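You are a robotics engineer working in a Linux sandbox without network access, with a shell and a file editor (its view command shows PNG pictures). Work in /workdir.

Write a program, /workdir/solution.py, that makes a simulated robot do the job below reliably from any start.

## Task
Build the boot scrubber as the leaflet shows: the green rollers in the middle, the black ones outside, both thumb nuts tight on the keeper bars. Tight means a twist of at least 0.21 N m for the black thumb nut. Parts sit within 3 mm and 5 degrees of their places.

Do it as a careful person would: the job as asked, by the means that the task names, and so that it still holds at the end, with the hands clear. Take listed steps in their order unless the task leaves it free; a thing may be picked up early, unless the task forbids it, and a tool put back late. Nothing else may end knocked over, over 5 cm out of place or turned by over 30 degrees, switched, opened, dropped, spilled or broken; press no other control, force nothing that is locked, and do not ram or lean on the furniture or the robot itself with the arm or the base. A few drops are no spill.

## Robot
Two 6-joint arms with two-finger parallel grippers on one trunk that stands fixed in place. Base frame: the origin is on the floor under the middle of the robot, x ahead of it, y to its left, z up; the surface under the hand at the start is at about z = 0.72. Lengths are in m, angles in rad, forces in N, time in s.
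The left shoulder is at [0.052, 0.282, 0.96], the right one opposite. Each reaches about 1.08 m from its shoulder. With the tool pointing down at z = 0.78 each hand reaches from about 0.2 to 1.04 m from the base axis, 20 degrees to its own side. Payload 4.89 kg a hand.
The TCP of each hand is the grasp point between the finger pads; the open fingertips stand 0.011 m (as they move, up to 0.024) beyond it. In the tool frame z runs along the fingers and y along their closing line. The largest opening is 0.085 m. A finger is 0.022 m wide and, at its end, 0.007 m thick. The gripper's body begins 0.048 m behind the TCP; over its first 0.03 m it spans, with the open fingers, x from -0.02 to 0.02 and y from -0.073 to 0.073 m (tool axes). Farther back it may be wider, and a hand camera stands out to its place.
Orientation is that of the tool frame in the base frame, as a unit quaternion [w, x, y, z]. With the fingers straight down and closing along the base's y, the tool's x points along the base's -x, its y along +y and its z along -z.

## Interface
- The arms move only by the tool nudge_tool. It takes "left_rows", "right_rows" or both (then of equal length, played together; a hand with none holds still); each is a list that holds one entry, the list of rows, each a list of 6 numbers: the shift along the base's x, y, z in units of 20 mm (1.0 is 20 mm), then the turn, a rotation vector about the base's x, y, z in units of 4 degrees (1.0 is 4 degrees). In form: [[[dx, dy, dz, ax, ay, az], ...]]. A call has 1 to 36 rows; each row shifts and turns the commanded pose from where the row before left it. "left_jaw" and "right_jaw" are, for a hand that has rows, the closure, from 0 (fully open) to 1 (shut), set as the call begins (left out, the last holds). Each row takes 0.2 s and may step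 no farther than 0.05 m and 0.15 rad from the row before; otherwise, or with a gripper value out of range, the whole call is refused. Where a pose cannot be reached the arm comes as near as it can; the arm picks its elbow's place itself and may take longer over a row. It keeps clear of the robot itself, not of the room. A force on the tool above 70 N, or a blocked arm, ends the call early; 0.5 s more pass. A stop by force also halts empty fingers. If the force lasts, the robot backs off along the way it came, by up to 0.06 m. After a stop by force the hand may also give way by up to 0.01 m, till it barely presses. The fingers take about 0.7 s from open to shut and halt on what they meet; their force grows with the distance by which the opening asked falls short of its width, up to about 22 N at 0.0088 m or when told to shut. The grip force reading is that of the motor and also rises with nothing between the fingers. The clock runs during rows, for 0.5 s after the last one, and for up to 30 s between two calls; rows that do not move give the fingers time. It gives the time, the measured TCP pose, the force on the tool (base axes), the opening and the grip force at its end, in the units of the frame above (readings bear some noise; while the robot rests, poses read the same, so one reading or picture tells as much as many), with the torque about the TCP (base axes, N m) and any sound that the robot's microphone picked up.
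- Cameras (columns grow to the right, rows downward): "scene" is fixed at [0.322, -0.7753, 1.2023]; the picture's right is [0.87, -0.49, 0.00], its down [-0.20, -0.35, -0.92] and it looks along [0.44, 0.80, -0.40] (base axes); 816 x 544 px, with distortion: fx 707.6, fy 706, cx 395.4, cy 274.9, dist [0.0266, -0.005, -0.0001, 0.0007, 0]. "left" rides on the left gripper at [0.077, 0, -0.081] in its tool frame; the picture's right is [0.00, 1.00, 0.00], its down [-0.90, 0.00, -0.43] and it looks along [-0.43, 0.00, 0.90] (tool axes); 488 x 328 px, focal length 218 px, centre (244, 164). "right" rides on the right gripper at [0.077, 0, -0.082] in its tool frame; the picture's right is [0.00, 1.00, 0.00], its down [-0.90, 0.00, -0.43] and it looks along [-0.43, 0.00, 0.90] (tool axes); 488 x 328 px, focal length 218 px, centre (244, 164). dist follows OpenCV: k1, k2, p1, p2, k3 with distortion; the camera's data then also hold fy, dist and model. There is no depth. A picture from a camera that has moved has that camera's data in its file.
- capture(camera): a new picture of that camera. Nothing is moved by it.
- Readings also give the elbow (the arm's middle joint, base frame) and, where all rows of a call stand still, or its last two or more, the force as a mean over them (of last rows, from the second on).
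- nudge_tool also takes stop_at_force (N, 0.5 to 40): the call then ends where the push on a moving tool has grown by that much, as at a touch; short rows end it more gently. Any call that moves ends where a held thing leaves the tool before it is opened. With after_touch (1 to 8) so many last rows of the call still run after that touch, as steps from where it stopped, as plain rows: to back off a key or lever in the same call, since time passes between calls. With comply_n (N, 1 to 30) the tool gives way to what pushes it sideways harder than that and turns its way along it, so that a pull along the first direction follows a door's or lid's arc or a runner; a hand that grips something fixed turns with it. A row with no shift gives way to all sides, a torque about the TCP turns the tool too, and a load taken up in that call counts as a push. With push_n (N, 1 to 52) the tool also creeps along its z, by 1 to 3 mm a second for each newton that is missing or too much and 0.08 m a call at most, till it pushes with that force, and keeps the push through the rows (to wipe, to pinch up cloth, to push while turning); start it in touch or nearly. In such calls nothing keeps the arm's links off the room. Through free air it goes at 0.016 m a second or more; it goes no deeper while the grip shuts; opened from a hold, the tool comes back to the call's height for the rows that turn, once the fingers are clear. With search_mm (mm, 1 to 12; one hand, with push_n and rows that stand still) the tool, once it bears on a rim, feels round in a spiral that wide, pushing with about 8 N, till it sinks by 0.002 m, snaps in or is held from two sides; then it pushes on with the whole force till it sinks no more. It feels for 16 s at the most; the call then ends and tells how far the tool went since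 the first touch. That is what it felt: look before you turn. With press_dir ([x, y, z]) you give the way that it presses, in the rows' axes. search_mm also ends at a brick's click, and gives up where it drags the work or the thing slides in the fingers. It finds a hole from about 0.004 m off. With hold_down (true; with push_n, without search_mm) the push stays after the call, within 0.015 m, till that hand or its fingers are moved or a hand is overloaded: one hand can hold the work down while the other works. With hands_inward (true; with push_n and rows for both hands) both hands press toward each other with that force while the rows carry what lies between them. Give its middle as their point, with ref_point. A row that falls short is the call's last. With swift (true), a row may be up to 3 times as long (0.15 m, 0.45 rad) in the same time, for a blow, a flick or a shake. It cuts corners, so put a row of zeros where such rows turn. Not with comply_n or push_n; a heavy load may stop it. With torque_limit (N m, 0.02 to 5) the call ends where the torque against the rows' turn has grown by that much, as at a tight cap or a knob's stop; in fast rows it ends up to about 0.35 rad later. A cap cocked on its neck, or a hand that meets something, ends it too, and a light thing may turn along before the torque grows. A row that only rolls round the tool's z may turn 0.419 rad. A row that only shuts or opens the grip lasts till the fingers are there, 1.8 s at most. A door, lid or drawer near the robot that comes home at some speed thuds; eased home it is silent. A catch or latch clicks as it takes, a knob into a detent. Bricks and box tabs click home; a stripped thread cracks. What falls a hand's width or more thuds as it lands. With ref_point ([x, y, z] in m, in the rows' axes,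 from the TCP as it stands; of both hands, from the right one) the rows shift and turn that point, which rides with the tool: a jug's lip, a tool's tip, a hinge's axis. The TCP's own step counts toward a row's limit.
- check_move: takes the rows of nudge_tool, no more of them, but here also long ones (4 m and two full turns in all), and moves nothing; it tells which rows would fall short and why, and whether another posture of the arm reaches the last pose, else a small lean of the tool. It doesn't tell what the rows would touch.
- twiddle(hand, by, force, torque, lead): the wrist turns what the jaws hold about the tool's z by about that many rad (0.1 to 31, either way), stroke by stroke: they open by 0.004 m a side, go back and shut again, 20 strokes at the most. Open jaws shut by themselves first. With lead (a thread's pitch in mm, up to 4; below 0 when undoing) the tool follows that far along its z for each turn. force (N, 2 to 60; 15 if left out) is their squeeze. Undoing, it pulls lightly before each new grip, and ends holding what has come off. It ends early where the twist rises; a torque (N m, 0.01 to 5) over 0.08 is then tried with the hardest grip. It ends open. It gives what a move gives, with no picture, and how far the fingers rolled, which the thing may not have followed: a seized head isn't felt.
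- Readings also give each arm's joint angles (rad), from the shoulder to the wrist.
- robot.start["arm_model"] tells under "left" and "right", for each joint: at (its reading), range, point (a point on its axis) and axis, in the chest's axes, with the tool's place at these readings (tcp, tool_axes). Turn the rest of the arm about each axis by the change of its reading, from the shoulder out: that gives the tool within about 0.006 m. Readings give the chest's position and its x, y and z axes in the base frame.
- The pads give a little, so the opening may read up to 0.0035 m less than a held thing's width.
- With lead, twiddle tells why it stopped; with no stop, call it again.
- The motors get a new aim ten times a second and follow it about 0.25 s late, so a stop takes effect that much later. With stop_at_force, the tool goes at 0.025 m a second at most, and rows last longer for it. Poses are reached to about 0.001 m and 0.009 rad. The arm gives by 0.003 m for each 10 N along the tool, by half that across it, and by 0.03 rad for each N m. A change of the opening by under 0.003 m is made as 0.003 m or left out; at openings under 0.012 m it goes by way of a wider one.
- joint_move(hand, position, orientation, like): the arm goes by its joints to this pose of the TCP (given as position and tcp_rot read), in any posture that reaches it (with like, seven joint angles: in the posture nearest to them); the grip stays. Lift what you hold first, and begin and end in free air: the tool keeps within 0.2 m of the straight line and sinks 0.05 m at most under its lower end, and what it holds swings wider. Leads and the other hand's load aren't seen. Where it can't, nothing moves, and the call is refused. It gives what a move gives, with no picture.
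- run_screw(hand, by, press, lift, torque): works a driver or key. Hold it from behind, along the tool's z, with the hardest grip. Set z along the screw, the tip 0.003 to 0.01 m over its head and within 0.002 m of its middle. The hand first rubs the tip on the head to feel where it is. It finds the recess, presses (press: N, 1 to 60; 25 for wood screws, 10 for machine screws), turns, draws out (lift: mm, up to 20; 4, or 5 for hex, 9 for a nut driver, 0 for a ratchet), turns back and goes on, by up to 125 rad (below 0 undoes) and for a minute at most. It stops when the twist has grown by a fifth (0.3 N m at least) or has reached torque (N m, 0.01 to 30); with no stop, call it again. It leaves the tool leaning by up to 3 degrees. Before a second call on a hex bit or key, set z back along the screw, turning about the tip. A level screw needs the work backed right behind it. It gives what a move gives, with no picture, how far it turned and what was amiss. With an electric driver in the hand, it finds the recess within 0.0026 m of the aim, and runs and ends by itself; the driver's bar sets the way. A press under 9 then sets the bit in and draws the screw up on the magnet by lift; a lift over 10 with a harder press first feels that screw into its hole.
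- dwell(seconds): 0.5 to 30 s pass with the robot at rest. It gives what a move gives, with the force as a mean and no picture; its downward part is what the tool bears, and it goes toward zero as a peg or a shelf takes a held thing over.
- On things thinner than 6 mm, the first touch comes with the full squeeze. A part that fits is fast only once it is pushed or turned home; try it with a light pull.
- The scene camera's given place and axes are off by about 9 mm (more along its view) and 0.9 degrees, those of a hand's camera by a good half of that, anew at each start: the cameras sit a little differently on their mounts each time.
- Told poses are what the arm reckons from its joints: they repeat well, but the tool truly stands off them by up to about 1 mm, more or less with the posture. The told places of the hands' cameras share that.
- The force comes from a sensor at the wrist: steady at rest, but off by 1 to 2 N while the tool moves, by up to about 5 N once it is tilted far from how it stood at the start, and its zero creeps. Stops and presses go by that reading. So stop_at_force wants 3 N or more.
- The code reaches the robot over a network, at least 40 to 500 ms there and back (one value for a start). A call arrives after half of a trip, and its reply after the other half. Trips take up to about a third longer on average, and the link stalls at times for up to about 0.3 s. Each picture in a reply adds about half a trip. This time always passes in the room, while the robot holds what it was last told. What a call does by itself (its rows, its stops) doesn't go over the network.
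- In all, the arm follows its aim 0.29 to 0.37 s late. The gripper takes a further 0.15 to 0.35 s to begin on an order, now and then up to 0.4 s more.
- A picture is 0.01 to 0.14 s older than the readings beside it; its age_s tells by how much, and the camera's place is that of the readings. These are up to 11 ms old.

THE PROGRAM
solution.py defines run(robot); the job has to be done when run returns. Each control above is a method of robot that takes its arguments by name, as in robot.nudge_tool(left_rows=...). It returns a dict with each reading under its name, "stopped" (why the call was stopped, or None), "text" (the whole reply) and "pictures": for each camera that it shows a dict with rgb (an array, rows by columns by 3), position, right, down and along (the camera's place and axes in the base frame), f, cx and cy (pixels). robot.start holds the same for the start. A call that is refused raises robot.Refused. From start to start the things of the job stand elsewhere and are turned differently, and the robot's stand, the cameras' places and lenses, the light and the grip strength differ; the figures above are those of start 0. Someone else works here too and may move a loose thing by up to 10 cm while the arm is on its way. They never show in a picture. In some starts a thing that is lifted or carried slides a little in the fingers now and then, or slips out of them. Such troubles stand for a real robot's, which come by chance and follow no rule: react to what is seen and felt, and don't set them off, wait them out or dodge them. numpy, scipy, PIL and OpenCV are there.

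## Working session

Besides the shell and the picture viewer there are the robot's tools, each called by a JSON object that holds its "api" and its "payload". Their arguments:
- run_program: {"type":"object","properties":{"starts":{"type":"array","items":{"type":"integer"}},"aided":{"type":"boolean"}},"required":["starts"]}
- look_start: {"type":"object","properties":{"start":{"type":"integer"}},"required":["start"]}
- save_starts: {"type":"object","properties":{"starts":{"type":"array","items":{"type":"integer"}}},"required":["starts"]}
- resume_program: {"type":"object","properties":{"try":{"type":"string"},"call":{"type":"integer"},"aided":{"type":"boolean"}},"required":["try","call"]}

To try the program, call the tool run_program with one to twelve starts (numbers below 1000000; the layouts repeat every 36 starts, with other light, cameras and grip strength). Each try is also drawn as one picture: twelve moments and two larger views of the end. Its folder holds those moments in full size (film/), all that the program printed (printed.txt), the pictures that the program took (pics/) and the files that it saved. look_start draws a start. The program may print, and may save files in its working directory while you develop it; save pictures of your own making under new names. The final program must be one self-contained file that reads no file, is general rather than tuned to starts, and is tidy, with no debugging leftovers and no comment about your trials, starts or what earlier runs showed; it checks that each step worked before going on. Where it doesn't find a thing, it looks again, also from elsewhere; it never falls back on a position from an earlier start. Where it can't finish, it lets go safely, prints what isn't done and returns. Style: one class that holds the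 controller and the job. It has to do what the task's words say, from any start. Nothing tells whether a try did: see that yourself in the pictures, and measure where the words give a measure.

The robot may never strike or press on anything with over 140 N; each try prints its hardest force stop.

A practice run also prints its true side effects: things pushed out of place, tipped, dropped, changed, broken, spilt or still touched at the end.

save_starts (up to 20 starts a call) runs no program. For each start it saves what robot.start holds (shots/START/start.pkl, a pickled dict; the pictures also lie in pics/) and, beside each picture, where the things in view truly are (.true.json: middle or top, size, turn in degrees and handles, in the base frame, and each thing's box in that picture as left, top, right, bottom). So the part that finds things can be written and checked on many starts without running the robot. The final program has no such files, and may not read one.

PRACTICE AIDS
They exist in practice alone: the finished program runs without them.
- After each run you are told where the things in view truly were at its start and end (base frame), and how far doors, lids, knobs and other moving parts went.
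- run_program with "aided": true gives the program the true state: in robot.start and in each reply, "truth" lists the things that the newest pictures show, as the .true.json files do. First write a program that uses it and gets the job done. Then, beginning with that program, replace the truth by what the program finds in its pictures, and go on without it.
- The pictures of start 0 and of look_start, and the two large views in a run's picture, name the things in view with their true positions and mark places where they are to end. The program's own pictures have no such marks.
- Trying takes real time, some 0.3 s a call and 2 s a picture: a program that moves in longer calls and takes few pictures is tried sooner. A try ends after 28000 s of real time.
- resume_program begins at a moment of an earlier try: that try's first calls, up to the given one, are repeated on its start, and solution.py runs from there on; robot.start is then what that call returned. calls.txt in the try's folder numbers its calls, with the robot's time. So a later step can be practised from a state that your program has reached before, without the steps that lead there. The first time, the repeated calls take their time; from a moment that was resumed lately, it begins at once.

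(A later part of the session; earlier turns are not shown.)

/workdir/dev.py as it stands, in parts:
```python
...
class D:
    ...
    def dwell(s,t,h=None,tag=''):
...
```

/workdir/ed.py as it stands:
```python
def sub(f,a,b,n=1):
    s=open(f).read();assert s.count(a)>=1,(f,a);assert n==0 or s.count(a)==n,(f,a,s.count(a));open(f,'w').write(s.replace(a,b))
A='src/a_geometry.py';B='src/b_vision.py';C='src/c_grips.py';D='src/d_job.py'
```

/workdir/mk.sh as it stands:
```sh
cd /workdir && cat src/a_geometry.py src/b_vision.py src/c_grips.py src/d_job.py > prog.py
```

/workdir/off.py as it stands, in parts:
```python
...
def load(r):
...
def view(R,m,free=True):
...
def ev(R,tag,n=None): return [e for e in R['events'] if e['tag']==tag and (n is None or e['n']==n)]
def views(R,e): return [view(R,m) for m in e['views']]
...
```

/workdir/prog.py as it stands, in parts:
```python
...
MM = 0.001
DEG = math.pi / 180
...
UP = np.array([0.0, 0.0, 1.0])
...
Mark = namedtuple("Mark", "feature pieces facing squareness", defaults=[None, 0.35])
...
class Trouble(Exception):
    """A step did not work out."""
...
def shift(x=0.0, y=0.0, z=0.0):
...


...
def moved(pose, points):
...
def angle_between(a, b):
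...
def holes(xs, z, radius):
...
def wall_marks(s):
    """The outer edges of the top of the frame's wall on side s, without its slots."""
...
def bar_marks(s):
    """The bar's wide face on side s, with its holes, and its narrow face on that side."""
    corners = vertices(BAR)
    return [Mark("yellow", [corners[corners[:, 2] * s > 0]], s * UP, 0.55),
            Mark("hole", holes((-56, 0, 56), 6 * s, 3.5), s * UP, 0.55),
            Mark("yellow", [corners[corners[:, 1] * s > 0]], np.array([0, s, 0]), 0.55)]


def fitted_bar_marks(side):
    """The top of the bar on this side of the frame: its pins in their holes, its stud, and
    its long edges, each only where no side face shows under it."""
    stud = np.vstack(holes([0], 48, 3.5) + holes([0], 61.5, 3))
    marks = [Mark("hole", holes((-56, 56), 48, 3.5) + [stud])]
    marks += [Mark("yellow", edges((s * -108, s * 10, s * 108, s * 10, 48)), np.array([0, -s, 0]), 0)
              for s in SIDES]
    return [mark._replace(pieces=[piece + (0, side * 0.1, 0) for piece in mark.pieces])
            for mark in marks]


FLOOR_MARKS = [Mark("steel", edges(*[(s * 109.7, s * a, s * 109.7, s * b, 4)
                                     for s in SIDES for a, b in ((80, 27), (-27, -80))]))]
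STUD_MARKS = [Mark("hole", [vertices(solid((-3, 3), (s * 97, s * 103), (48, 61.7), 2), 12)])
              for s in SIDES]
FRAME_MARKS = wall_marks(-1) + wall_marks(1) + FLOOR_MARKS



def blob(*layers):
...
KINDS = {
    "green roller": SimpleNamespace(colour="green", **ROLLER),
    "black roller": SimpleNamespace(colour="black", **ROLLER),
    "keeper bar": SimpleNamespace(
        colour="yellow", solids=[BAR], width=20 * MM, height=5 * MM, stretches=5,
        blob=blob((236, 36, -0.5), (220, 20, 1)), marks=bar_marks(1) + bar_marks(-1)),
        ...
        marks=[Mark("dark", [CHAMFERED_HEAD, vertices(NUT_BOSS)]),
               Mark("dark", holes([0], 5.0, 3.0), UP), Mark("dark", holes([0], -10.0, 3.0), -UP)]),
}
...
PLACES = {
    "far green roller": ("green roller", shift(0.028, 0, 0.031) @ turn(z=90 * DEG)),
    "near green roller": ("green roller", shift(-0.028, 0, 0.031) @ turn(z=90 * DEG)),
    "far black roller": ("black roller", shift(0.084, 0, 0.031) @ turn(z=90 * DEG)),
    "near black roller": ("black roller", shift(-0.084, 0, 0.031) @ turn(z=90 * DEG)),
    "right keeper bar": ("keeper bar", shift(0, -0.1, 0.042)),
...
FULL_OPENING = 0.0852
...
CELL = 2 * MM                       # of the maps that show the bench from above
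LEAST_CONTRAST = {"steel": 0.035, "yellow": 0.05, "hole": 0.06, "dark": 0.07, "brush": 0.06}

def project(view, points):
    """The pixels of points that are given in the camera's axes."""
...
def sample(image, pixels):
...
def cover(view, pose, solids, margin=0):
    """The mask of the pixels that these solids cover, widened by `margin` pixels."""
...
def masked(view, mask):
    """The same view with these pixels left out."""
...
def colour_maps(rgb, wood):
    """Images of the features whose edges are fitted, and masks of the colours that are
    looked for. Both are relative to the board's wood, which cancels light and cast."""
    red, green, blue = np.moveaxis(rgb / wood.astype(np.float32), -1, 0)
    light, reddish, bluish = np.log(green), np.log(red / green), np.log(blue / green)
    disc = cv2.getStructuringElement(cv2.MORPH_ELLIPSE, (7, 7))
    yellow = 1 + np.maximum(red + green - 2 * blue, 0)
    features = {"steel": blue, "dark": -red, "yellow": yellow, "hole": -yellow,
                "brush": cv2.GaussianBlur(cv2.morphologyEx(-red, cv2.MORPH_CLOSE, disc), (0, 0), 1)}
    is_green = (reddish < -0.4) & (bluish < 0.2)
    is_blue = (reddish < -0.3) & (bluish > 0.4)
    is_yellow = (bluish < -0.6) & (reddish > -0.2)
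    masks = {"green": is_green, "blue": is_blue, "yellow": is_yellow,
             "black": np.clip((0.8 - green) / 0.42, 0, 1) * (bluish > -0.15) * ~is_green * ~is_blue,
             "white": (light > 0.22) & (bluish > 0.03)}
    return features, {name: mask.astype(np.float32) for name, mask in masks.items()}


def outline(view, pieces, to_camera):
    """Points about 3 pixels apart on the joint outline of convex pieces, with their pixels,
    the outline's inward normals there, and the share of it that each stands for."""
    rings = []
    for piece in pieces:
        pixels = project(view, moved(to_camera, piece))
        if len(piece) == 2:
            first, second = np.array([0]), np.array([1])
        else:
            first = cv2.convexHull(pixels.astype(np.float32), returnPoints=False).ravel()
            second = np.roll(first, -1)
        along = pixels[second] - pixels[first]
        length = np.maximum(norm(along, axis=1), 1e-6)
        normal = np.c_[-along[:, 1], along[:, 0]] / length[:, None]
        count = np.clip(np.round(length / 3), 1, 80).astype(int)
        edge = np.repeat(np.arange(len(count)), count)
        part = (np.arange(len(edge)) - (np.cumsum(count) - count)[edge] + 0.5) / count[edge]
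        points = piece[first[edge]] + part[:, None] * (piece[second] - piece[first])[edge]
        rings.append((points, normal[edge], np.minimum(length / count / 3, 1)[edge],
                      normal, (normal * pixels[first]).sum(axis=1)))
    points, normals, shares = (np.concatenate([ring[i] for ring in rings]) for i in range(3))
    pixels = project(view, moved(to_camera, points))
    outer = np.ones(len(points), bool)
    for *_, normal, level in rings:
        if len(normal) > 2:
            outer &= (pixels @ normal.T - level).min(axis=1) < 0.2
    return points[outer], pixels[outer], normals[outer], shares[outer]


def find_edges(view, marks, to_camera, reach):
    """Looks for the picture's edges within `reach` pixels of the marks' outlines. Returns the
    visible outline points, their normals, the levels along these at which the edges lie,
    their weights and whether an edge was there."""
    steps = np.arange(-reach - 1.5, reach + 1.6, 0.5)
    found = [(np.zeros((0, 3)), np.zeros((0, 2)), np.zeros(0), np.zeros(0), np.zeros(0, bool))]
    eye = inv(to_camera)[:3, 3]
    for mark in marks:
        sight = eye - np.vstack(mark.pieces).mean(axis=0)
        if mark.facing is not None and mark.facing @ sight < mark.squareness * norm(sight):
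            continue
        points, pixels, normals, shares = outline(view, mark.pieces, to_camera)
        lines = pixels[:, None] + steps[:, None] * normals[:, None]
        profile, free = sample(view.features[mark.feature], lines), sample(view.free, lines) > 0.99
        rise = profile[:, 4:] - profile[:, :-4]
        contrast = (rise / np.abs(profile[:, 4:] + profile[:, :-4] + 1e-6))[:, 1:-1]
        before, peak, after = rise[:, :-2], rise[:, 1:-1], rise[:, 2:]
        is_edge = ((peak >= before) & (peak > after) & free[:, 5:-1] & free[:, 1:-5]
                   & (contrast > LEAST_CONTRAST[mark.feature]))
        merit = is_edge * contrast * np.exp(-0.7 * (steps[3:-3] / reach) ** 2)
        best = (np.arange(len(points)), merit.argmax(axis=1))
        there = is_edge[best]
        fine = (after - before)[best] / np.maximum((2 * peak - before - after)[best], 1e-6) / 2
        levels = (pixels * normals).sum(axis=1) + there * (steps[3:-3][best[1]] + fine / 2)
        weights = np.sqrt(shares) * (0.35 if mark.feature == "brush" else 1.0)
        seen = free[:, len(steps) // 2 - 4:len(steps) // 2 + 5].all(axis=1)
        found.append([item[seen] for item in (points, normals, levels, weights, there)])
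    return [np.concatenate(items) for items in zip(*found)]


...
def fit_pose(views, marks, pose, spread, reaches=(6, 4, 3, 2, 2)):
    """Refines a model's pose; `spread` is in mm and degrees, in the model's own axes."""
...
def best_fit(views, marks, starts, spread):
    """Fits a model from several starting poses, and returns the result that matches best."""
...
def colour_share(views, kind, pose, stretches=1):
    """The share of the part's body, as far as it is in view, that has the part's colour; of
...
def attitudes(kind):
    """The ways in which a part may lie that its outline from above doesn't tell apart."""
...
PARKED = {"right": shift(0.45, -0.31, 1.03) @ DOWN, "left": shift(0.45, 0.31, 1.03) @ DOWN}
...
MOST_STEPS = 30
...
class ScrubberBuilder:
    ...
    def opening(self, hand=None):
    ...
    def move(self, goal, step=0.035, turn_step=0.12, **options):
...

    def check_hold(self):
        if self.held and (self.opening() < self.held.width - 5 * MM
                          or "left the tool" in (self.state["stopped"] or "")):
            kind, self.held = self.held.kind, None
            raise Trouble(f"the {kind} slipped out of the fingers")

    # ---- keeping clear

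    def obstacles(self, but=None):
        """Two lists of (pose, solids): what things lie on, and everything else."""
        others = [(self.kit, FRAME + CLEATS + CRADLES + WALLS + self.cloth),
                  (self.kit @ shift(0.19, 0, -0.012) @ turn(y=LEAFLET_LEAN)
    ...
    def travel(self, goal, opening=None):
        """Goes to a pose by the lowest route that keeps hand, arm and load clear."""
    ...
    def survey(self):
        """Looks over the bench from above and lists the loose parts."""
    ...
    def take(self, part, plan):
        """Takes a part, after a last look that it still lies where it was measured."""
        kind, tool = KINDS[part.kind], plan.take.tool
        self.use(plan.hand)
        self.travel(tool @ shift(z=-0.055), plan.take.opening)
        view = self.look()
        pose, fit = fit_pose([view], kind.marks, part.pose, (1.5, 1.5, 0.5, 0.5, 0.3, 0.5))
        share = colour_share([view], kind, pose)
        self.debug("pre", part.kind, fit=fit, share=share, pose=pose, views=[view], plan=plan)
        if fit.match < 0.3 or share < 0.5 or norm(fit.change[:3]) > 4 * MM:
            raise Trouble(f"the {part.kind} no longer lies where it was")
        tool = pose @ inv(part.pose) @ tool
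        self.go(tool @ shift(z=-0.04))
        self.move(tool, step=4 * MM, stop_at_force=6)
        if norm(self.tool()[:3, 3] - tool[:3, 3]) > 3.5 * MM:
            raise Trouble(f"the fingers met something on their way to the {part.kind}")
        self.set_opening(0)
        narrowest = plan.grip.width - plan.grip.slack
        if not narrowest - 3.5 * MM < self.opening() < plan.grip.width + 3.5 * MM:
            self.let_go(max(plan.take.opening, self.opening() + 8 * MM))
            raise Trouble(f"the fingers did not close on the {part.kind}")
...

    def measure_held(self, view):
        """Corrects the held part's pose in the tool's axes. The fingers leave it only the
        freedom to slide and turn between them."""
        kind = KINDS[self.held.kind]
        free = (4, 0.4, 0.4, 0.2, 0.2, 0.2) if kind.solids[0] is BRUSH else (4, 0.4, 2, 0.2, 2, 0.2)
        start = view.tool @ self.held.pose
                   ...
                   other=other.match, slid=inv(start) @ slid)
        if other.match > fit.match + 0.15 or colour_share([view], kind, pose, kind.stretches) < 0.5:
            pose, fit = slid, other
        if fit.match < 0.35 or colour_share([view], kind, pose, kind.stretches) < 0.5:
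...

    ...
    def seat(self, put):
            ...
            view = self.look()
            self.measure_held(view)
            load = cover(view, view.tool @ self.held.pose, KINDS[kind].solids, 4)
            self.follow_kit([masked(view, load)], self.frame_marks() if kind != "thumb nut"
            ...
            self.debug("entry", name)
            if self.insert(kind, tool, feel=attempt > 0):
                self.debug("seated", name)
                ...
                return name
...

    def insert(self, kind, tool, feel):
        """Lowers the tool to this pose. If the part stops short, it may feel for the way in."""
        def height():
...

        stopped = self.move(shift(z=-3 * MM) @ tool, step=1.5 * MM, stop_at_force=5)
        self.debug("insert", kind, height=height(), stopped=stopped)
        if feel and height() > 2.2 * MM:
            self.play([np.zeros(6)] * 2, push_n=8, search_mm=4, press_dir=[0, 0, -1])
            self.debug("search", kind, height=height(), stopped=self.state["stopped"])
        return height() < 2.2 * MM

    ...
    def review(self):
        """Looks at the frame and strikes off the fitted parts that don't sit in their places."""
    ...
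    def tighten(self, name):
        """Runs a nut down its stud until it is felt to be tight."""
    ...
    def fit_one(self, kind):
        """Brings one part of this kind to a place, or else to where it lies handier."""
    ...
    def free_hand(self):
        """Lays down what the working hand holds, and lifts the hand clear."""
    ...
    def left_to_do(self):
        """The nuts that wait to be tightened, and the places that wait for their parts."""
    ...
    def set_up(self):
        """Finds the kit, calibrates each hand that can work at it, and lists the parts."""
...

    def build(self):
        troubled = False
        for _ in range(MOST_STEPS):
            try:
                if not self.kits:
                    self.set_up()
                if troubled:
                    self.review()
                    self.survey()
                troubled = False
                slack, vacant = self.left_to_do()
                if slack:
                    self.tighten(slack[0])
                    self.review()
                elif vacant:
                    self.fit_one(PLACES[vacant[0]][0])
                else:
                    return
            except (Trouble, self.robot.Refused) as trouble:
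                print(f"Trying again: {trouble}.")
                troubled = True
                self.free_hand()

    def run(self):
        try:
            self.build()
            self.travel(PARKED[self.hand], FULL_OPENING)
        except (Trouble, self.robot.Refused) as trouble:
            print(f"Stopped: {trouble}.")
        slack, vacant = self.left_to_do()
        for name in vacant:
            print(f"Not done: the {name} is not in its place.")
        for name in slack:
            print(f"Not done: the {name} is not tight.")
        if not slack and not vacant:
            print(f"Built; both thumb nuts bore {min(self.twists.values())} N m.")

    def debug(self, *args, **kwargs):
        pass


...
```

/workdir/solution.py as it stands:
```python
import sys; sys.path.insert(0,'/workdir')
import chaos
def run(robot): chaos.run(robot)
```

```bash
cd /workdir && cp -r src src_bak2 && cat > e1.py <<'E'
from ed import *
# joint outlines
sub(B,'''    pixels = project(view, moved(to_camera, points))
    outer = np.ones(len(points), bool)
    for *_, normal, level in rings:
        if len(normal) > 2:
            outer &= (pixels @ normal.T - level).min(axis=1) < 0.2
''','''    pixels = project(view, moved(to_camera, points))
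    outer = np.ones(len(points), bool)
    for *_, normal, level in rings:
        if len(normal) > 2:
            outer &= ((pixels - 0.2 * normals) @ normal.T - level).min(axis=1) < 0
''')
sub(B,'''    eye = inv(to_camera)[:3, 3]
    for mark in marks:
        sight = eye - np.vstack(mark.pieces).mean(axis=0)
        if mark.facing is not None and mark.facing @ sight < mark.squareness * norm(sight):
            continue
        points, pixels, normals, shares = outline(view, mark.pieces, to_camera)
        lines = pixels[:, None] + steps[:, None] * normals[:, None]
        profile, free = sample(view.features[mark.feature], lines), sample(view.free, lines) > 0.99
''','''    showing = {}
    for mark in marks:
        sight = inv(to_camera)[:3, 3] - np.vstack(mark.pieces).mean(axis=0)
        if mark.facing is None or mark.facing @ sight >= mark.squareness * norm(sight):
            showing.setdefault(mark.feature, []).extend(mark.pieces)
    for feature, pieces in showing.items():
        points, pixels, normals, shares = outline(view, pieces, to_camera)
        lines = pixels[:, None] + steps[:, None] * normals[:, None]
        profile, free = sample(view.features[feature], lines), sample(view.free, lines) > 0.99
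''')
sub(B,'LEAST_CONTRAST[mark.feature]','LEAST_CONTRAST[feature]')
sub(B,'0.35 if mark.feature == "brush"','0.35 if feature == "brush"')
sub(B,'''LEAST_CONTRAST = {"steel": 0.035, "yellow": 0.05, "hole": 0.06, "dark": 0.07, "brush": 0.06}''','''LEAST_CONTRAST = dict(steel=0.035, yellow=0.05, hole=0.06, dark=0.07, bore=0.07, brush=0.06)''')
sub(B,'''"dark": -red, "yellow": yellow''','''"dark": -red, "bore": -red, "yellow": yellow''')
sub(A,'''Mark("dark", holes([0], 5.0, 3.0), UP), Mark("dark", holes([0], -10.0, 3.0), -UP)''','''Mark("bore", holes([0], 5.0, 3.0), UP), Mark("bore", holes([0], -10.0, 3.0), -UP)''')
E
python3 e1.py && sh mk.sh && python3 t1.py
cat > t3.py <<'E'
from off import *
import collections
# refit all bar inspections with current code
out=[]
for d in sorted(glob.glob('runs/01[5-9]*')+glob.glob('runs/02*')):
    try: R=load(d[5:])
    except Exception: continue
    for e in ev(R,'inspect'):
        if e['a'][0]!='keeper bar' or 'level' not in e: continue
        T=[t for t in e['views'][-1]['truth'] or [] if 'bar' in t['name']]
        if not T: continue
        t=min(T,key=lambda t:norm(e['pose'][:3,3]-t['centre']))
        if t['tilt']<1 and np.random.rand()>.25: continue
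        try: vs=views(R,e)
        except Exception as ex: continue
        p,f=best_fit(vs,KINDS['keeper bar'].marks,e['level']@attitudes('keeper bar'),(6,4,5,15,4,3))
        print(d[5:],e['n'],'true tilt',t['tilt'],'old m%.2f'%e['fit'][1],(e['pose'][:3,3]-t['centre'])*1000,'new m%.2f'%f.match,(p[:3,3]-t['centre'])*1000,'tilt %.0f'%(angle_between(p[:3,2],UP)/DEG),flush=True)
E
timeout 550 python3 t3.py
```

```text
level [ 659.2 -215.   756.7] 13.092576046027594
0.80 n370 [ 660.2 -215.5  760.2] yaw 12.9 pitch -8.6 roll 47 | from [ 659.2 -215.   768.7] yaw 13.1 pitch -8.0 roll 45 -> 0.68 n344 [ 661.  -215.6  760.1] yaw 13.1 pitch -8.7 roll 44
0.79 n369 [ 661.9 -215.9  761.7] yaw 13.0 pitch -8.4 roll 152 | from [ 659.2 -215.   744.7] yaw 13.1 pitch -18.0 roll 135 -> 0.79 n373 [ 661.4 -216.1  761.9] yaw 13.0 pitch -8.2 roll 152
0.79 n372 [ 661.7 -216.   761.8] yaw 13.0 pitch -8.4 roll 152 | from [ 659.2 -215.   756.7] yaw 13.1 pitch -18.0 roll 135 -> 0.79 n373 [ 661.4 -216.1  761.9] yaw 13.0 pitch -8.2 roll 152
0.79 n373 [ 661.4 -216.1  761.8] yaw 13.0 pitch -8.2 roll 152 | from [ 659.2 -215.   756.7] yaw 13.1 pitch -8.0 roll 135 -> 0.79 n373 [ 661.3 -216.1  761.9] yaw 13.0 pitch -8.2 roll 152
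0.78 n374 [ 661.3 -216.1  762.1] yaw 13.1 pitch -8.1 roll 150 | from [ 659.2 -215.   756.7] yaw 13.1 pitch 0.0 roll 135 -> 0.79 n373 [ 661.4 -216.1  761.9] yaw 13.0 pitch -8.2 roll 152
0.78 n375 [ 661.4 -216.1  762.3] yaw 13.1 pitch -8.2 roll 150 | from [ 659.2 -215.   768.7] yaw 13.1 pitch -8.0 roll 135 -> 0.79 n373 [ 661.3 -216.1  761.8] yaw 13.0 pitch -8.2 roll 152
0.78 n375 [ 661.6 -216.1  762.1] yaw 13.0 pitch -8.2 roll 151 | from [ 659.2 -215.   768.7] yaw 13.1 pitch 0.0 roll 135 -> 0.79 n373 [ 661.3 -216.1  761.9] yaw 13.0 pitch -8.2 roll 152
0.73 n358 [ 659.6 -218.6  747.6] yaw 13.1 pitch -8.7 roll -14 | from [ 659.2 -215.   744.7] yaw 13.1 pitch -8.0 roll 0 -> 0.75 n354 [ 659.4 -218.6  747.4] yaw 13.0 pitch -8.3 roll -13
0.68 n343 [ 661.2 -215.5  759.7] yaw 13.1 pitch -8.6 roll 44 | from [ 659.2 -215.   744.7] yaw 13.1 pitch -8.0 roll 45 -> 0.68 n344 [ 661.  -215.6  760.1] yaw 13.1 pitch -8.7 roll 44
0.68 n341 [ 661.3 -215.5  759.6] yaw 13.1 pitch -8.9 roll 44 | from [ 659.2 -215.   744.7] yaw 13.1 pitch -18.0 roll 45 -> 0.68 n344 [ 661.  -215.6  760. ] yaw 13.1 pitch -8.7 roll 44
0.68 n342 [ 661.1 -215.6  759.9] yaw 13.1 pitch -8.6 roll 45 | from [ 659.2 -215.   756.7] yaw 13.1 pitch -8.0 roll 45 -> 0.68 n344 [ 661.  -215.6  760.1] yaw 13.1 pitch -8.7 roll 44
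0.68 n344 [ 661.1 -215.6  759.9] yaw 13.1 pitch -8.3 roll 44 | from [ 659.2 -215.   756.7] yaw 13.1 pitch 0.0 roll 45 -> 0.68 n344 [ 661.  -215.6  760.1] yaw 13.1 pitch -8.6 roll 44
015_start16 203 true tilt 0 old m0.81 [-0.3 -0.4 -1.1] new m0.81 [-0.3 -0.4 -1.1] tilt 5
015_start16 237 true tilt 0 old m0.83 [ 0.   1.6 -0.4] new m0.83 [ 0.   1.6 -0.4] tilt 8
015_start31 218 true tilt 90 old m0.91 [-0.8  0.5  1.2] new m0.91 [-0.9  0.5  1.1] tilt 94
015_start31 320 true tilt 9 old m0.84 [ 0.1 -0.5 -1.1] new m0.84 [ 0.1 -0.5 -1.1] tilt 9
015_start31 354 true tilt 90 old m0.91 [-1.   0.8  1.7] new m0.91 [-1.1  0.7  1.5] tilt 94
015_start31 382 true tilt 90 old m0.67 [ 4.6  0.3 -1.7] new m0.72 [-3.   0.2  3.7] tilt 1
015_start31 411 true tilt 90 old m0.92 [-0.8  0.7  1.1] new m0.92 [-0.9  0.7  1.1] tilt 94
015_start31 439 true tilt 90 old m0.66 [ 4.8  0.7 -1.9] new m0.72 [-2.9  0.2  3.5] tilt 1
015_start31 468 true tilt 90 old m0.91 [-0.7  0.7  1.3] new m0.91 [-0.8  0.7  1.2] tilt 94
015_start31 496 true tilt 90 old m0.65 [ 4.8  0.6 -1.8] new m0.73 [-2.9  0.1  3.5] tilt 1
015_start31 525 true tilt 90 old m0.93 [-0.5  0.4  0.7] new m0.93 [-0.7  0.4  0.7] tilt 94
015_start31 553 true tilt 90 old m0.66 [ 4.4  0.2 -1.4] new m0.72 [-3.2  0.2  3.9] tilt 1
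015_start31 582 true tilt 90 old m0.92 [-0.7  0.5  0.9] new m0.92 [-0.8  0.4  0.8] tilt 94
015_start31 610 true tilt 90 old m0.65 [ 4.8  1.2 -1.8] new m0.72 [-2.9  0.2  3.6] tilt 1
015_start31 639 true tilt 90 old m0.91 [-0.6  0.5  1.1] new m0.92 [-0.6  0.5  1. ] tilt 93
015_start31 667 true tilt 90 old m0.66 [ 4.6  0.6 -1.8] new m0.72 [-3.   0.2  3.6] tilt 1
015_start31 696 true tilt 90 old m0.92 [-0.6  0.6  0.9] new m0.92 [-0.6  0.5  0.8] tilt 94
015_start31 724 true tilt 90 old m0.66 [ 4.6  0.4 -1.8] new m0.72 [-3.1  0.3  3.7] tilt 1
015_start31 753 true tilt 90 old m0.91 [-0.7  0.8  1.4] new m0.92 [-0.8  0.7  1.3] tilt 94
015_start31 781 true tilt 90 old m0.65 [ 4.6  1.  -1.8] new m0.72 [-3.   0.   3.6] tilt 1
015_start31 810 true tilt 90 old m0.91 [-0.6  0.5  0.9] new m0.91 [-0.6  0.5  0.8] tilt 93
015_start31 838 true tilt 90 old m0.67 [ 4.3  0.4 -1.9] new m0.72 [-3.3  0.3  3.5] tilt 1
015_start31 867 true tilt 90 old m0.90 [-0.7  0.5  1.3] new m0.91 [-0.8  0.5  1.2] tilt 93
015_start31 895 true tilt 90 old m0.65 [ 5.   1.1 -2.3] new m0.72 [-2.7 -0.   3.2] tilt 1
015_start31 924 true tilt 90 old m0.91 [-0.7  0.7  1.4] new m0.92 [-0.8  0.7  1.4] tilt 93
015_start31 952 true tilt 90 old m0.66 [ 4.5  0.1 -1.8] new m0.71 [-3.1  0.2  3.6] tilt 1
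015_start34 212 true tilt 0 old m0.83 [-0.1 -0.7  1. ] new m0.83 [-0.1 -0.7  1. ] tilt 4
018_start23 179 true tilt 0 old m0.84 [ 0.3 -0.3 -0.9] new m0.84 [ 0.3 -0.3 -0.9] tilt 6
018_start23 212 true tilt 0 old m0.83 [ 0.2  0.1 -1.1] new m0.83 [ 0.2  0.1 -1.1] tilt 4
018_start31 208 true tilt 90 old m0.92 [-0.6  0.4  0.9] new m0.92 [-0.7  0.3  0.8] tilt 94
018_start31 228 true tilt 180 old m0.89 [-0.   0.3 -0.1] new m0.89 [-0.   0.3 -0.1] tilt 2
018_start31 297 true tilt 0 old m0.81 [ 0.4 -0.1 -0.8] new m0.81 [ 0.4 -0.1 -0.8] tilt 3
019_start11 264 true tilt 0 old m0.84 [-0.3 -2.2  0.6] new m0.84 [-0.3 -2.2  0.6] tilt 3
019_start13 205 true tilt 0 old m0.85 [-0.3  0.2 -0.5] new m0.85 [-0.3  0.2 -0.5] tilt 7
019_start13 239 true tilt 0 old m0.82 [-0.2 -0.1  0.4] new m0.82 [-0.2 -0.1  0.4] tilt 2
019_start32 205 true tilt 0 old m0.85 [ 0.1 -0.7 -0.3] new m0.85 [ 0.1 -0.7 -0.3] tilt 4
019_start32 239 true tilt 0 old m0.83 [ 0.1 -0.4 -0.6] new m0.83 [ 0.1 -0.4 -0.6] tilt 5
019_start35 237 true tilt 0 old m0.83 [ 1.2 -0.1 -0.6] new m0.83 [ 1.2 -0.1 -0.6] tilt 1
019_start7 212 true tilt 0 old m0.81 [-0.1 -0.7  0.1] new m0.81 [-0.1 -0.7  0.1] tilt 5
020_start10 240 true tilt 0 old m0.81 [-1.3  0.7 -1.3] new m0.81 [-1.3  0.7 -1.3] tilt 5
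020_start10 273 true tilt 8 old m0.77 [-0.1  0.8 -0.3] new m0.77 [-0.1  0.8 -0.3] tilt 9
020_start22 239 true tilt 0 old m0.81 [ 0.3  0.2 -0.3] new m0.81 [ 0.3  0.2 -0.3] tilt 2
020_start24 253 true tilt 0 old m0.78 [-0.3  0.1 -0.1] new m0.78 [-0.3  0.1 -0.1] tilt 6
020_start3 294 true tilt 90 old m0.91 [-1.1  0.9 -0.6] new m0.91 [-1.   0.4 -0.5] tilt 87
020_start3 314 true tilt 90 old m0.89 [-0.4 -0.1 -1. ] new m0.89 [-0.4 -0.1 -1. ] tilt 87
020_start3 331 true tilt 180 old m0.88 [-0.2 -1.  -1.3] new m0.88 [-0.2 -1.  -1.3] tilt 4
020_start5 245 true tilt 0 old m0.77 [-0.1 -0.3 -0.5] new m0.77 [-0.1 -0.3 -0.5] tilt 3
020_start6 232 true tilt 0 old m0.82 [-0.3 -0.1 -1.2] new m0.82 [-0.3 -0.1 -1.2] tilt 6
020_start9 277 true tilt 0 old m0.84 [ 0.3  0.  -0.9] new m0.84 [ 0.3  0.  -0.9] tilt 3
020_start9 314 true tilt 0 old m0.86 [ 0.1  0.2 -1. ] new m0.86 [ 0.1  0.2 -1. ] tilt 5
021_start17 412 true tilt 8 old m0.77 [ 0.8 -0.8 -0.3] new m0.77 [ 0.8 -0.8 -0.3] tilt 9
021_start19 360 true tilt 38 old m0.63 [-0.3  0.3  0.7] new m0.75 [0.3 0.5 0.9] tilt 162
021_start19 452 true tilt 46 old m0.75 [ -1.6  -2.6 -11.6] new m0.79 [ 0.4 -0.1  2.9] tilt 151
021_start20 416 true tilt 8 old m0.84 [-0.2  0.1  0.5] new m0.84 [-0.2  0.1  0.5] tilt 8
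```

```bash
cd /workdir && cat > e2.py <<'E'
from ed import *
sub(B,'''LEAST_CONTRAST = dict(steel=0.035, yellow=0.05, hole=0.06, dark=0.07, bore=0.07, brush=0.06)''',
'''LEAST_CONTRAST = dict(steel=0.035, yellow=0.05, hole=0.06, pin=0.06, dark=0.07, bore=0.07,
                      brush=0.06)
EDGE_WEIGHTS = dict(brush=0.35, hole=1.0)''')
sub(B,'''(0.35 if feature == "brush" else 1.0)''','''EDGE_WEIGHTS.get(feature, 1.0)''')
sub(B,'''    features = {"steel": blue, "dark": -red, "bore": -red, "yellow": yellow, "hole": -yellow,
                "brush": cv2.GaussianBlur(cv2.morphologyEx(-red, cv2.MORPH_CLOSE, disc), (0, 0), 1)}
''','''    brush = cv2.GaussianBlur(cv2.morphologyEx(-red, cv2.MORPH_CLOSE, disc), (0, 0), 1)
    features = dict(steel=blue, yellow=yellow, hole=-yellow, pin=-yellow, dark=-red, bore=-red,
                    brush=brush)
''')
sub(A,'''marks = [Mark("hole", holes((-56, 56), 48, 3.5) + [stud])]''','''marks = [Mark("pin", holes((-56, 56), 48, 3.5) + [stud])]''')
sub(A,'''STUD_MARKS = [Mark("hole",''','''STUD_MARKS = [Mark("pin",''')
E
python3 e2.py && sh mk.sh
cat > t3.py <<'E'
from off import *
import prog
cases=[('015_start31',218),('015_start31',320),('015_start31',354),('015_start31',382),('015_start31',553),('018_start31',208),('020_start10',273),('020_start3',294),('020_start3',314),('021_start17',412),('021_start19',360),('021_start19',452),('021_start20',416),('015_start16',237),('019_start11',264),('020_start5',245)]
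data=[]
for d,n in cases:
    R=load(d);e=ev(R,'inspect',n)[0];T=[t for t in e['views'][-1]['truth'] if 'bar' in t['name']];t=min(T,key=lambda t:norm(e['pose'][:3,3]-t['centre']))
    data.append((d,n,e,t,views(R,e)))
def marks(a,b,c):
    M=bar_marks(1)+bar_marks(-1)
    return [m._replace(squareness=q) for m,q in zip(M,[a,b,c]*2)]
def fold(t): return min(t,180-t)
for hw,a,b,c in eval(sys.argv[1]):
    prog.EDGE_WEIGHTS['hole']=hw;o=[]
    for d,n,e,t,vs in data:
        p,f=best_fit(vs,marks(a,b,c),e['level']@attitudes('keeper bar'),(6,4,5,15,4,3))
        o.append(f"{f.match:.2f}/{norm(p[:3,3]-t['centre'])*1000:.0f}/{fold(angle_between(p[:3,2],UP)/DEG)-fold(t['tilt']):.0f}")
    print(hw,a,b,c,' '.join(o),flush=True)
E
(timeout 550 python3 t3.py "[(1,.55,.55,.55),(1,.3,.55,.4),(2,.55,.55,.55),(2,.3,.55,.4)]" > o1.txt &) ; timeout 550 python3 t3.py "[(2,.2,.5,.3),(1.5,.3,.55,.4),(2,.01,.5,.01),(1,.01,.5,.01)]"; sleep 5; cat o1.txt
```

```text
2 0.2 0.5 0.3 0.95/1/-5 0.80/1/0 0.95/1/-5 0.73/1/-3 0.71/1/-3 0.96/1/-5 0.69/1/1 0.91/1/-1 0.97/1/-1 0.68/1/1 0.85/1/1 0.88/1/2 0.70/1/-0 0.72/2/2 0.67/2/2 0.68/12/77
1.5 0.3 0.55 0.4 0.95/1/-5 0.82/1/0 0.94/1/-5 0.78/1/-3 0.76/1/-3 0.96/1/-5 0.74/1/1 0.91/2/-1 0.89/1/-3 0.74/1/1 0.91/1/1 0.92/1/2 0.79/1/-0 0.79/2/8 0.76/2/3 0.74/1/2
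2 0.01 0.5 0.01 0.97/1/-5 0.80/1/1 0.96/1/-5 0.73/1/-3 0.71/8/-47 0.97/1/-5 0.73/1/4 0.72/2/-17 0.75/1/-1 0.71/2/4 0.85/1/1 0.88/1/2 0.67/14/69 0.71/2/4 0.65/16/78 0.68/0/5
1 0.01 0.5 0.01 0.97/1/-5 0.83/1/2 0.96/1/-5 0.82/1/-3 0.81/1/-3 0.97/1/-5 0.83/1/4 0.72/2/-17 0.75/1/-9 0.83/2/4 0.94/1/2 0.94/1/2 0.75/2/4 0.80/2/6 0.69/4/13 0.79/0/5
1 0.55 0.55 0.55 0.91/1/-4 0.84/1/0 0.91/2/-4 0.72/5/-89 0.72/5/-89 0.92/1/-4 0.77/1/1 0.91/1/-3 0.89/1/-3 0.77/1/1 0.75/1/-20 0.79/3/-17 0.84/1/-0 0.83/2/8 0.84/2/3 0.77/1/3
1 0.3 0.55 0.4 0.95/1/-5 0.84/1/0 0.94/1/-5 0.82/1/-3 0.81/1/-3 0.96/1/-5 0.77/1/1 0.91/2/-1 0.89/1/-3 0.77/1/1 0.95/1/2 0.94/1/2 0.84/1/-0 0.83/2/8 0.84/2/3 0.77/1/3
2 0.55 0.55 0.55 0.91/2/-4 0.79/1/0 0.91/2/-4 0.54/5/-89 0.57/14/-9 0.92/1/-4 0.69/1/1 0.91/1/-3 0.89/1/-3 0.69/1/1 0.71/1/2 0.66/1/-1 0.70/1/-0 0.72/1/7 0.68/2/3 0.67/1/5
2 0.3 0.55 0.4 0.95/1/-5 0.80/1/0 0.94/1/-5 0.73/1/-3 0.71/1/-3 0.96/1/-5 0.69/1/1 0.91/2/-1 0.89/1/-3 0.69/1/1 0.85/1/1 0.88/1/2 0.70/1/-0 0.72/1/7 0.68/2/3 0.67/1/3
```

```bash
cd /workdir && cat > e3.py <<'E'
from ed import *
sub(B,'''LEAST_CONTRAST = dict(steel=0.035, yellow=0.05, hole=0.06, pin=0.06, dark=0.07, bore=0.07,
                      brush=0.06)
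EDGE_WEIGHTS = dict(brush=0.35, hole=1.0)''','''LEAST_CONTRAST = dict(steel=0.035, yellow=0.05, hole=0.06, dark=0.07, bore=0.07, brush=0.06)''')
sub(B,'''EDGE_WEIGHTS.get(feature, 1.0)''','''(0.35 if feature == "brush" else 1.0)''')
sub(B,'''    features = dict(steel=blue, yellow=yellow, hole=-yellow, pin=-yellow, dark=-red, bore=-red,
                    brush=brush)
''','''    features = dict(steel=blue, yellow=yellow, hole=-yellow, dark=-red, bore=-red, brush=brush)
''')
sub(A,'Mark("pin",','Mark("hole",',0)
sub(A,'''s * UP, 0.55),
            Mark("hole", holes((-56, 0, 56), 6 * s, 3.5), s * UP, 0.55),
            Mark("yellow", [corners[corners[:, 1] * s > 0]], np.array([0, s, 0]), 0.55)]''','''s * UP, 0.3),
            Mark("hole", holes((-56, 0, 56), 6 * s, 3.5), s * UP, 0.55),
            Mark("yellow", [corners[corners[:, 1] * s > 0]], np.array([0, s, 0]), 0.4)]''')
sub(A,'''FRAME_MARKS = wall_marks(-1) + wall_marks(1) + FLOOR_MARKS


''','''
''')
# recovery
sub(D,'''    def check_hold(self):
        if self.held and (self.opening() < self.held.width - 5 * MM
                          or "left the tool" in (self.state["stopped"] or "")):
            kind, self.held = self.held.kind, None
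            raise Trouble(f"the {kind} slipped out of the fingers")
''','''    def check_hold(self):
        """Notices when the held part has turned between the fingers, or has left them."""
        if self.held and (self.opening() < self.held.width - 5 * MM
                          or "left the tool" in (self.state["stopped"] or "")):
            self.state = self.robot.dwell(seconds=1.0)
            kind, self.held.width = self.held.kind, self.opening()
            if self.opening() > 3 * MM:
                raise Trouble(f"the {kind} slipped between the fingers")
            self.held = None
            raise Trouble(f"the {kind} slipped out of the fingers")
''')
sub(D,'''        if fit.match < 0.3 or share < 0.5 or norm(fit.change[:3]) > 4 * MM:''','''        if fit.match < 0.45 or share < 0.5 or norm(fit.change[:3]) > 4 * MM:''')
sub(D,'''    def measure_held(self, view):
        """Corrects the held part's pose in the tool's axes. The fingers leave it only the
        freedom to slide and turn between them."""
        kind = KINDS[self.held.kind]
''','''    def measure_held(self, view, trust):
        """Corrects the held part's pose in the tool's axes. The fingers leave it only the
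        freedom to slide and turn between them; it is taken to have slid far only if that
        matches the picture better by `trust`."""
        kind = KINDS[self.held.kind]
        if self.opening() > kind.width + 1.8 * MM:
            raise Trouble(f"the {self.held.kind} lies askew in the fingers")
''')
sub(D,'''        if other.match > fit.match + 0.15 or colour_share([view], kind, pose, kind.stretches) < 0.5:
''','''        if (other.match > fit.match + trust
                or colour_share([view], kind, pose, kind.stretches) < 0.5):
''')
sub(D,'''            self.measure_held(view)
''','''            self.measure_held(view, 0.15 if attempt < 2 else 0.02)
''')
sub(D,'''        stopped = self.move(shift(z=-3 * MM) @ tool, step=1.5 * MM, stop_at_force=5)
        self.debug("insert", kind, height=height(), stopped=stopped)
''','''        self.move(shift(z=-3 * MM) @ tool, step=1.5 * MM, stop_at_force=5)
        self.debug("insert", self.held.kind, height=height())
''')
sub(D,'''self.debug("search", kind, height=height(), stopped=self.state["stopped"])''','''self.debug("search", self.held.kind, height=height())''')
sub(D,'def insert(self, kind, tool, feel)','def insert(self, tool, feel)')
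sub(D,'self.insert(kind, tool, feel=attempt > 0)','self.insert(tool, feel=attempt > 0)')
s=open(D).read()
a=s.index('    def build(self):');b=s.index('    def debug(self')
s=s[:a]+'''    def build(self):
        """Does the next step until none is left. After any trouble, it takes stock afresh."""
        troubled = False
        for _ in range(MOST_STEPS):
            try:
                if troubled:
                    self.free_hand()
                if not self.kits:
                    self.set_up()
                if troubled:
                    self.review()
                    self.survey()
                troubled = False
                slack, vacant = self.left_to_do()
                if slack:
                    self.tighten(slack[0])
                    self.review()
                elif vacant:
                    self.fit_one(PLACES[vacant[0]][0])
                else:
                    return
            except (Trouble, self.robot.Refused) as trouble:
                print(f"Trying again: {trouble}.")
                troubled = True

    def stand_clear(self):
        """Lets go of anything that is still held, and parks the working hand."""
        for _ in range(3):
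            try:
                self.free_hand()
                if self.kit is not None:
                    self.travel(PARKED[self.hand], FULL_OPENING)
                return
            except (Trouble, self.robot.Refused) as trouble:
                print(f"While standing clear, {trouble}.")

    def run(self):
        self.build()
        self.stand_clear()
        slack, vacant = self.left_to_do()
        for name in vacant:
            print(f"Not done: the {name} is not in its place.")
        for name in slack:
            print(f"Not done: the {name} is not tight.")
        if not slack and not vacant:
            print(f"Built; both thumb nuts bore {min(self.twists.values())} N m.")

'''+s[b:]
open(D,'w').write(s)
E
python3 e3.py && sh mk.sh
cat > t4.py <<'E'
from off import *
import collections,random
random.seed(1)
S=collections.defaultdict(list)
for d in sorted(glob.glob('runs/020*')+glob.glob('runs/019*'))[int(sys.argv[1])::2]:
    R=load(d[5:])
    for e in R['events']:
        if e['tag'] not in('pre','held','sits','inspect'): continue
        k=[k for k in KINDS if k in e['a'][0]][0]
        if 'roller' in k and random.random()>.1: continue
        if e['tag']=='sits' and random.random()>.4: continue
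        vs=views(R,e)
        if e['tag']=='sits':
            place=PLACES[e['a'][0]][1]
            for o in e['fitted']:
                if PLACES[o][1][2,3]>place[2,3]: vs=[masked(v,cover(v,e['kit']@PLACES[o][1],KINDS[PLACES[o][0]].solids,3)) for v in vs]
        p,f=fit_pose(vs,KINDS[k].marks,e['pose'],(2,2,2,2,2,2) if e['tag']!='held' else (4,.4,2,.2,2,.2),(3,2,2))
        S[e['tag'],k.split()[-1]].append((f.match-e['fit'][1],f.match,norm(f.change[:3])*1000))
for k,v in sorted(S.items()):
    v=np.array(v);print(k,len(v),'dmatch min/mean %.2f %.2f'%(v[:,0].min(),v[:,0].mean()),'match min %.2f'%v[:,1].min(),'move mean/max %.2f %.2f'%(v[:,2].mean(),v[:,2].max()))
E
(timeout 500 python3 t4.py 0 > o1.txt &); timeout 500 python3 t4.py 1; sleep 10; cat o1.txt
```

```text
('held', 'bar') 19 dmatch min/mean -0.00 0.00 match min 0.01 move mean/max 0.07 0.35
('held', 'nut') 19 dmatch min/mean -0.02 0.01 match min 0.85 move mean/max 0.16 0.49
('held', 'roller') 2 dmatch min/mean 0.01 0.01 match min 0.76 move mean/max 1.32 1.35
('inspect', 'bar') 23 dmatch min/mean -0.06 -0.02 match min 0.77 move mean/max 0.36 0.68
('inspect', 'nut') 25 dmatch min/mean -0.01 -0.00 match min 0.33 move mean/max 0.03 0.24
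('inspect', 'roller') 2 dmatch min/mean -0.02 -0.01 match min 0.76 move mean/max 0.08 0.11
('pre', 'bar') 23 dmatch min/mean -0.00 0.01 match min 0.94 move mean/max 0.45 0.85
('pre', 'nut') 24 dmatch min/mean -0.00 0.01 match min 0.62 move mean/max 0.54 1.25
('pre', 'roller') 4 dmatch min/mean -0.01 -0.00 match min 0.81 move mean/max 0.30 0.69
('sits', 'bar') 44 dmatch min/mean -0.00 0.09 match min 0.71 move mean/max 0.18 0.35
('sits', 'nut') 26 dmatch min/mean -0.00 0.00 match min 0.77 move mean/max 0.03 0.09
('sits', 'roller') 17 dmatch min/mean -0.02 0.00 match min 0.66 move mean/max 0.13 0.53
('held', 'bar') 19 dmatch min/mean -0.00 0.00 match min 0.69 move mean/max 0.08 0.31
('held', 'nut') 19 dmatch min/mean -0.02 0.00 match min 0.81 move mean/max 0.19 0.66
('held', 'roller') 5 dmatch min/mean -0.01 0.00 match min 0.70 move mean/max 0.91 1.67
('inspect', 'bar') 20 dmatch min/mean -0.07 -0.03 match min 0.75 move mean/max 0.40 0.84
('inspect', 'nut') 24 dmatch min/mean -0.01 -0.00 match min 0.46 move mean/max 0.03 0.30
('inspect', 'roller') 4 dmatch min/mean -0.01 -0.01 match min 0.76 move mean/max 0.06 0.12
('pre', 'bar') 20 dmatch min/mean -0.00 0.00 match min 0.02 move mean/max 0.31 0.90
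('pre', 'nut') 23 dmatch min/mean -0.00 0.01 match min 0.73 move mean/max 0.46 1.72
('pre', 'roller') 2 dmatch min/mean 0.00 0.01 match min 0.84 move mean/max 0.43 0.80
('sits', 'bar') 35 dmatch min/mean -0.00 0.09 match min 0.63 move mean/max 0.22 0.65
('sits', 'nut') 24 dmatch min/mean -0.00 0.00 match min 0.75 move mean/max 0.04 0.13
('sits', 'roller') 13 dmatch min/mean -0.01 -0.00 match min 0.68 move mean/max 0.18 0.74
```

```bash
cd /workdir && python3 -c "
from ed import *
sub(D,'if fit.match < 0.45 or share < 0.5 or norm','if fit.match < 0.4 or share < 0.5 or norm')" && sh mk.sh && printf "import sys; sys.path.insert(0,'/workdir')\nimport devrun\ndef run(robot): devrun.run(robot)\n" > solution.py && python3 -c "import devrun"
```

```text
(no output)
```

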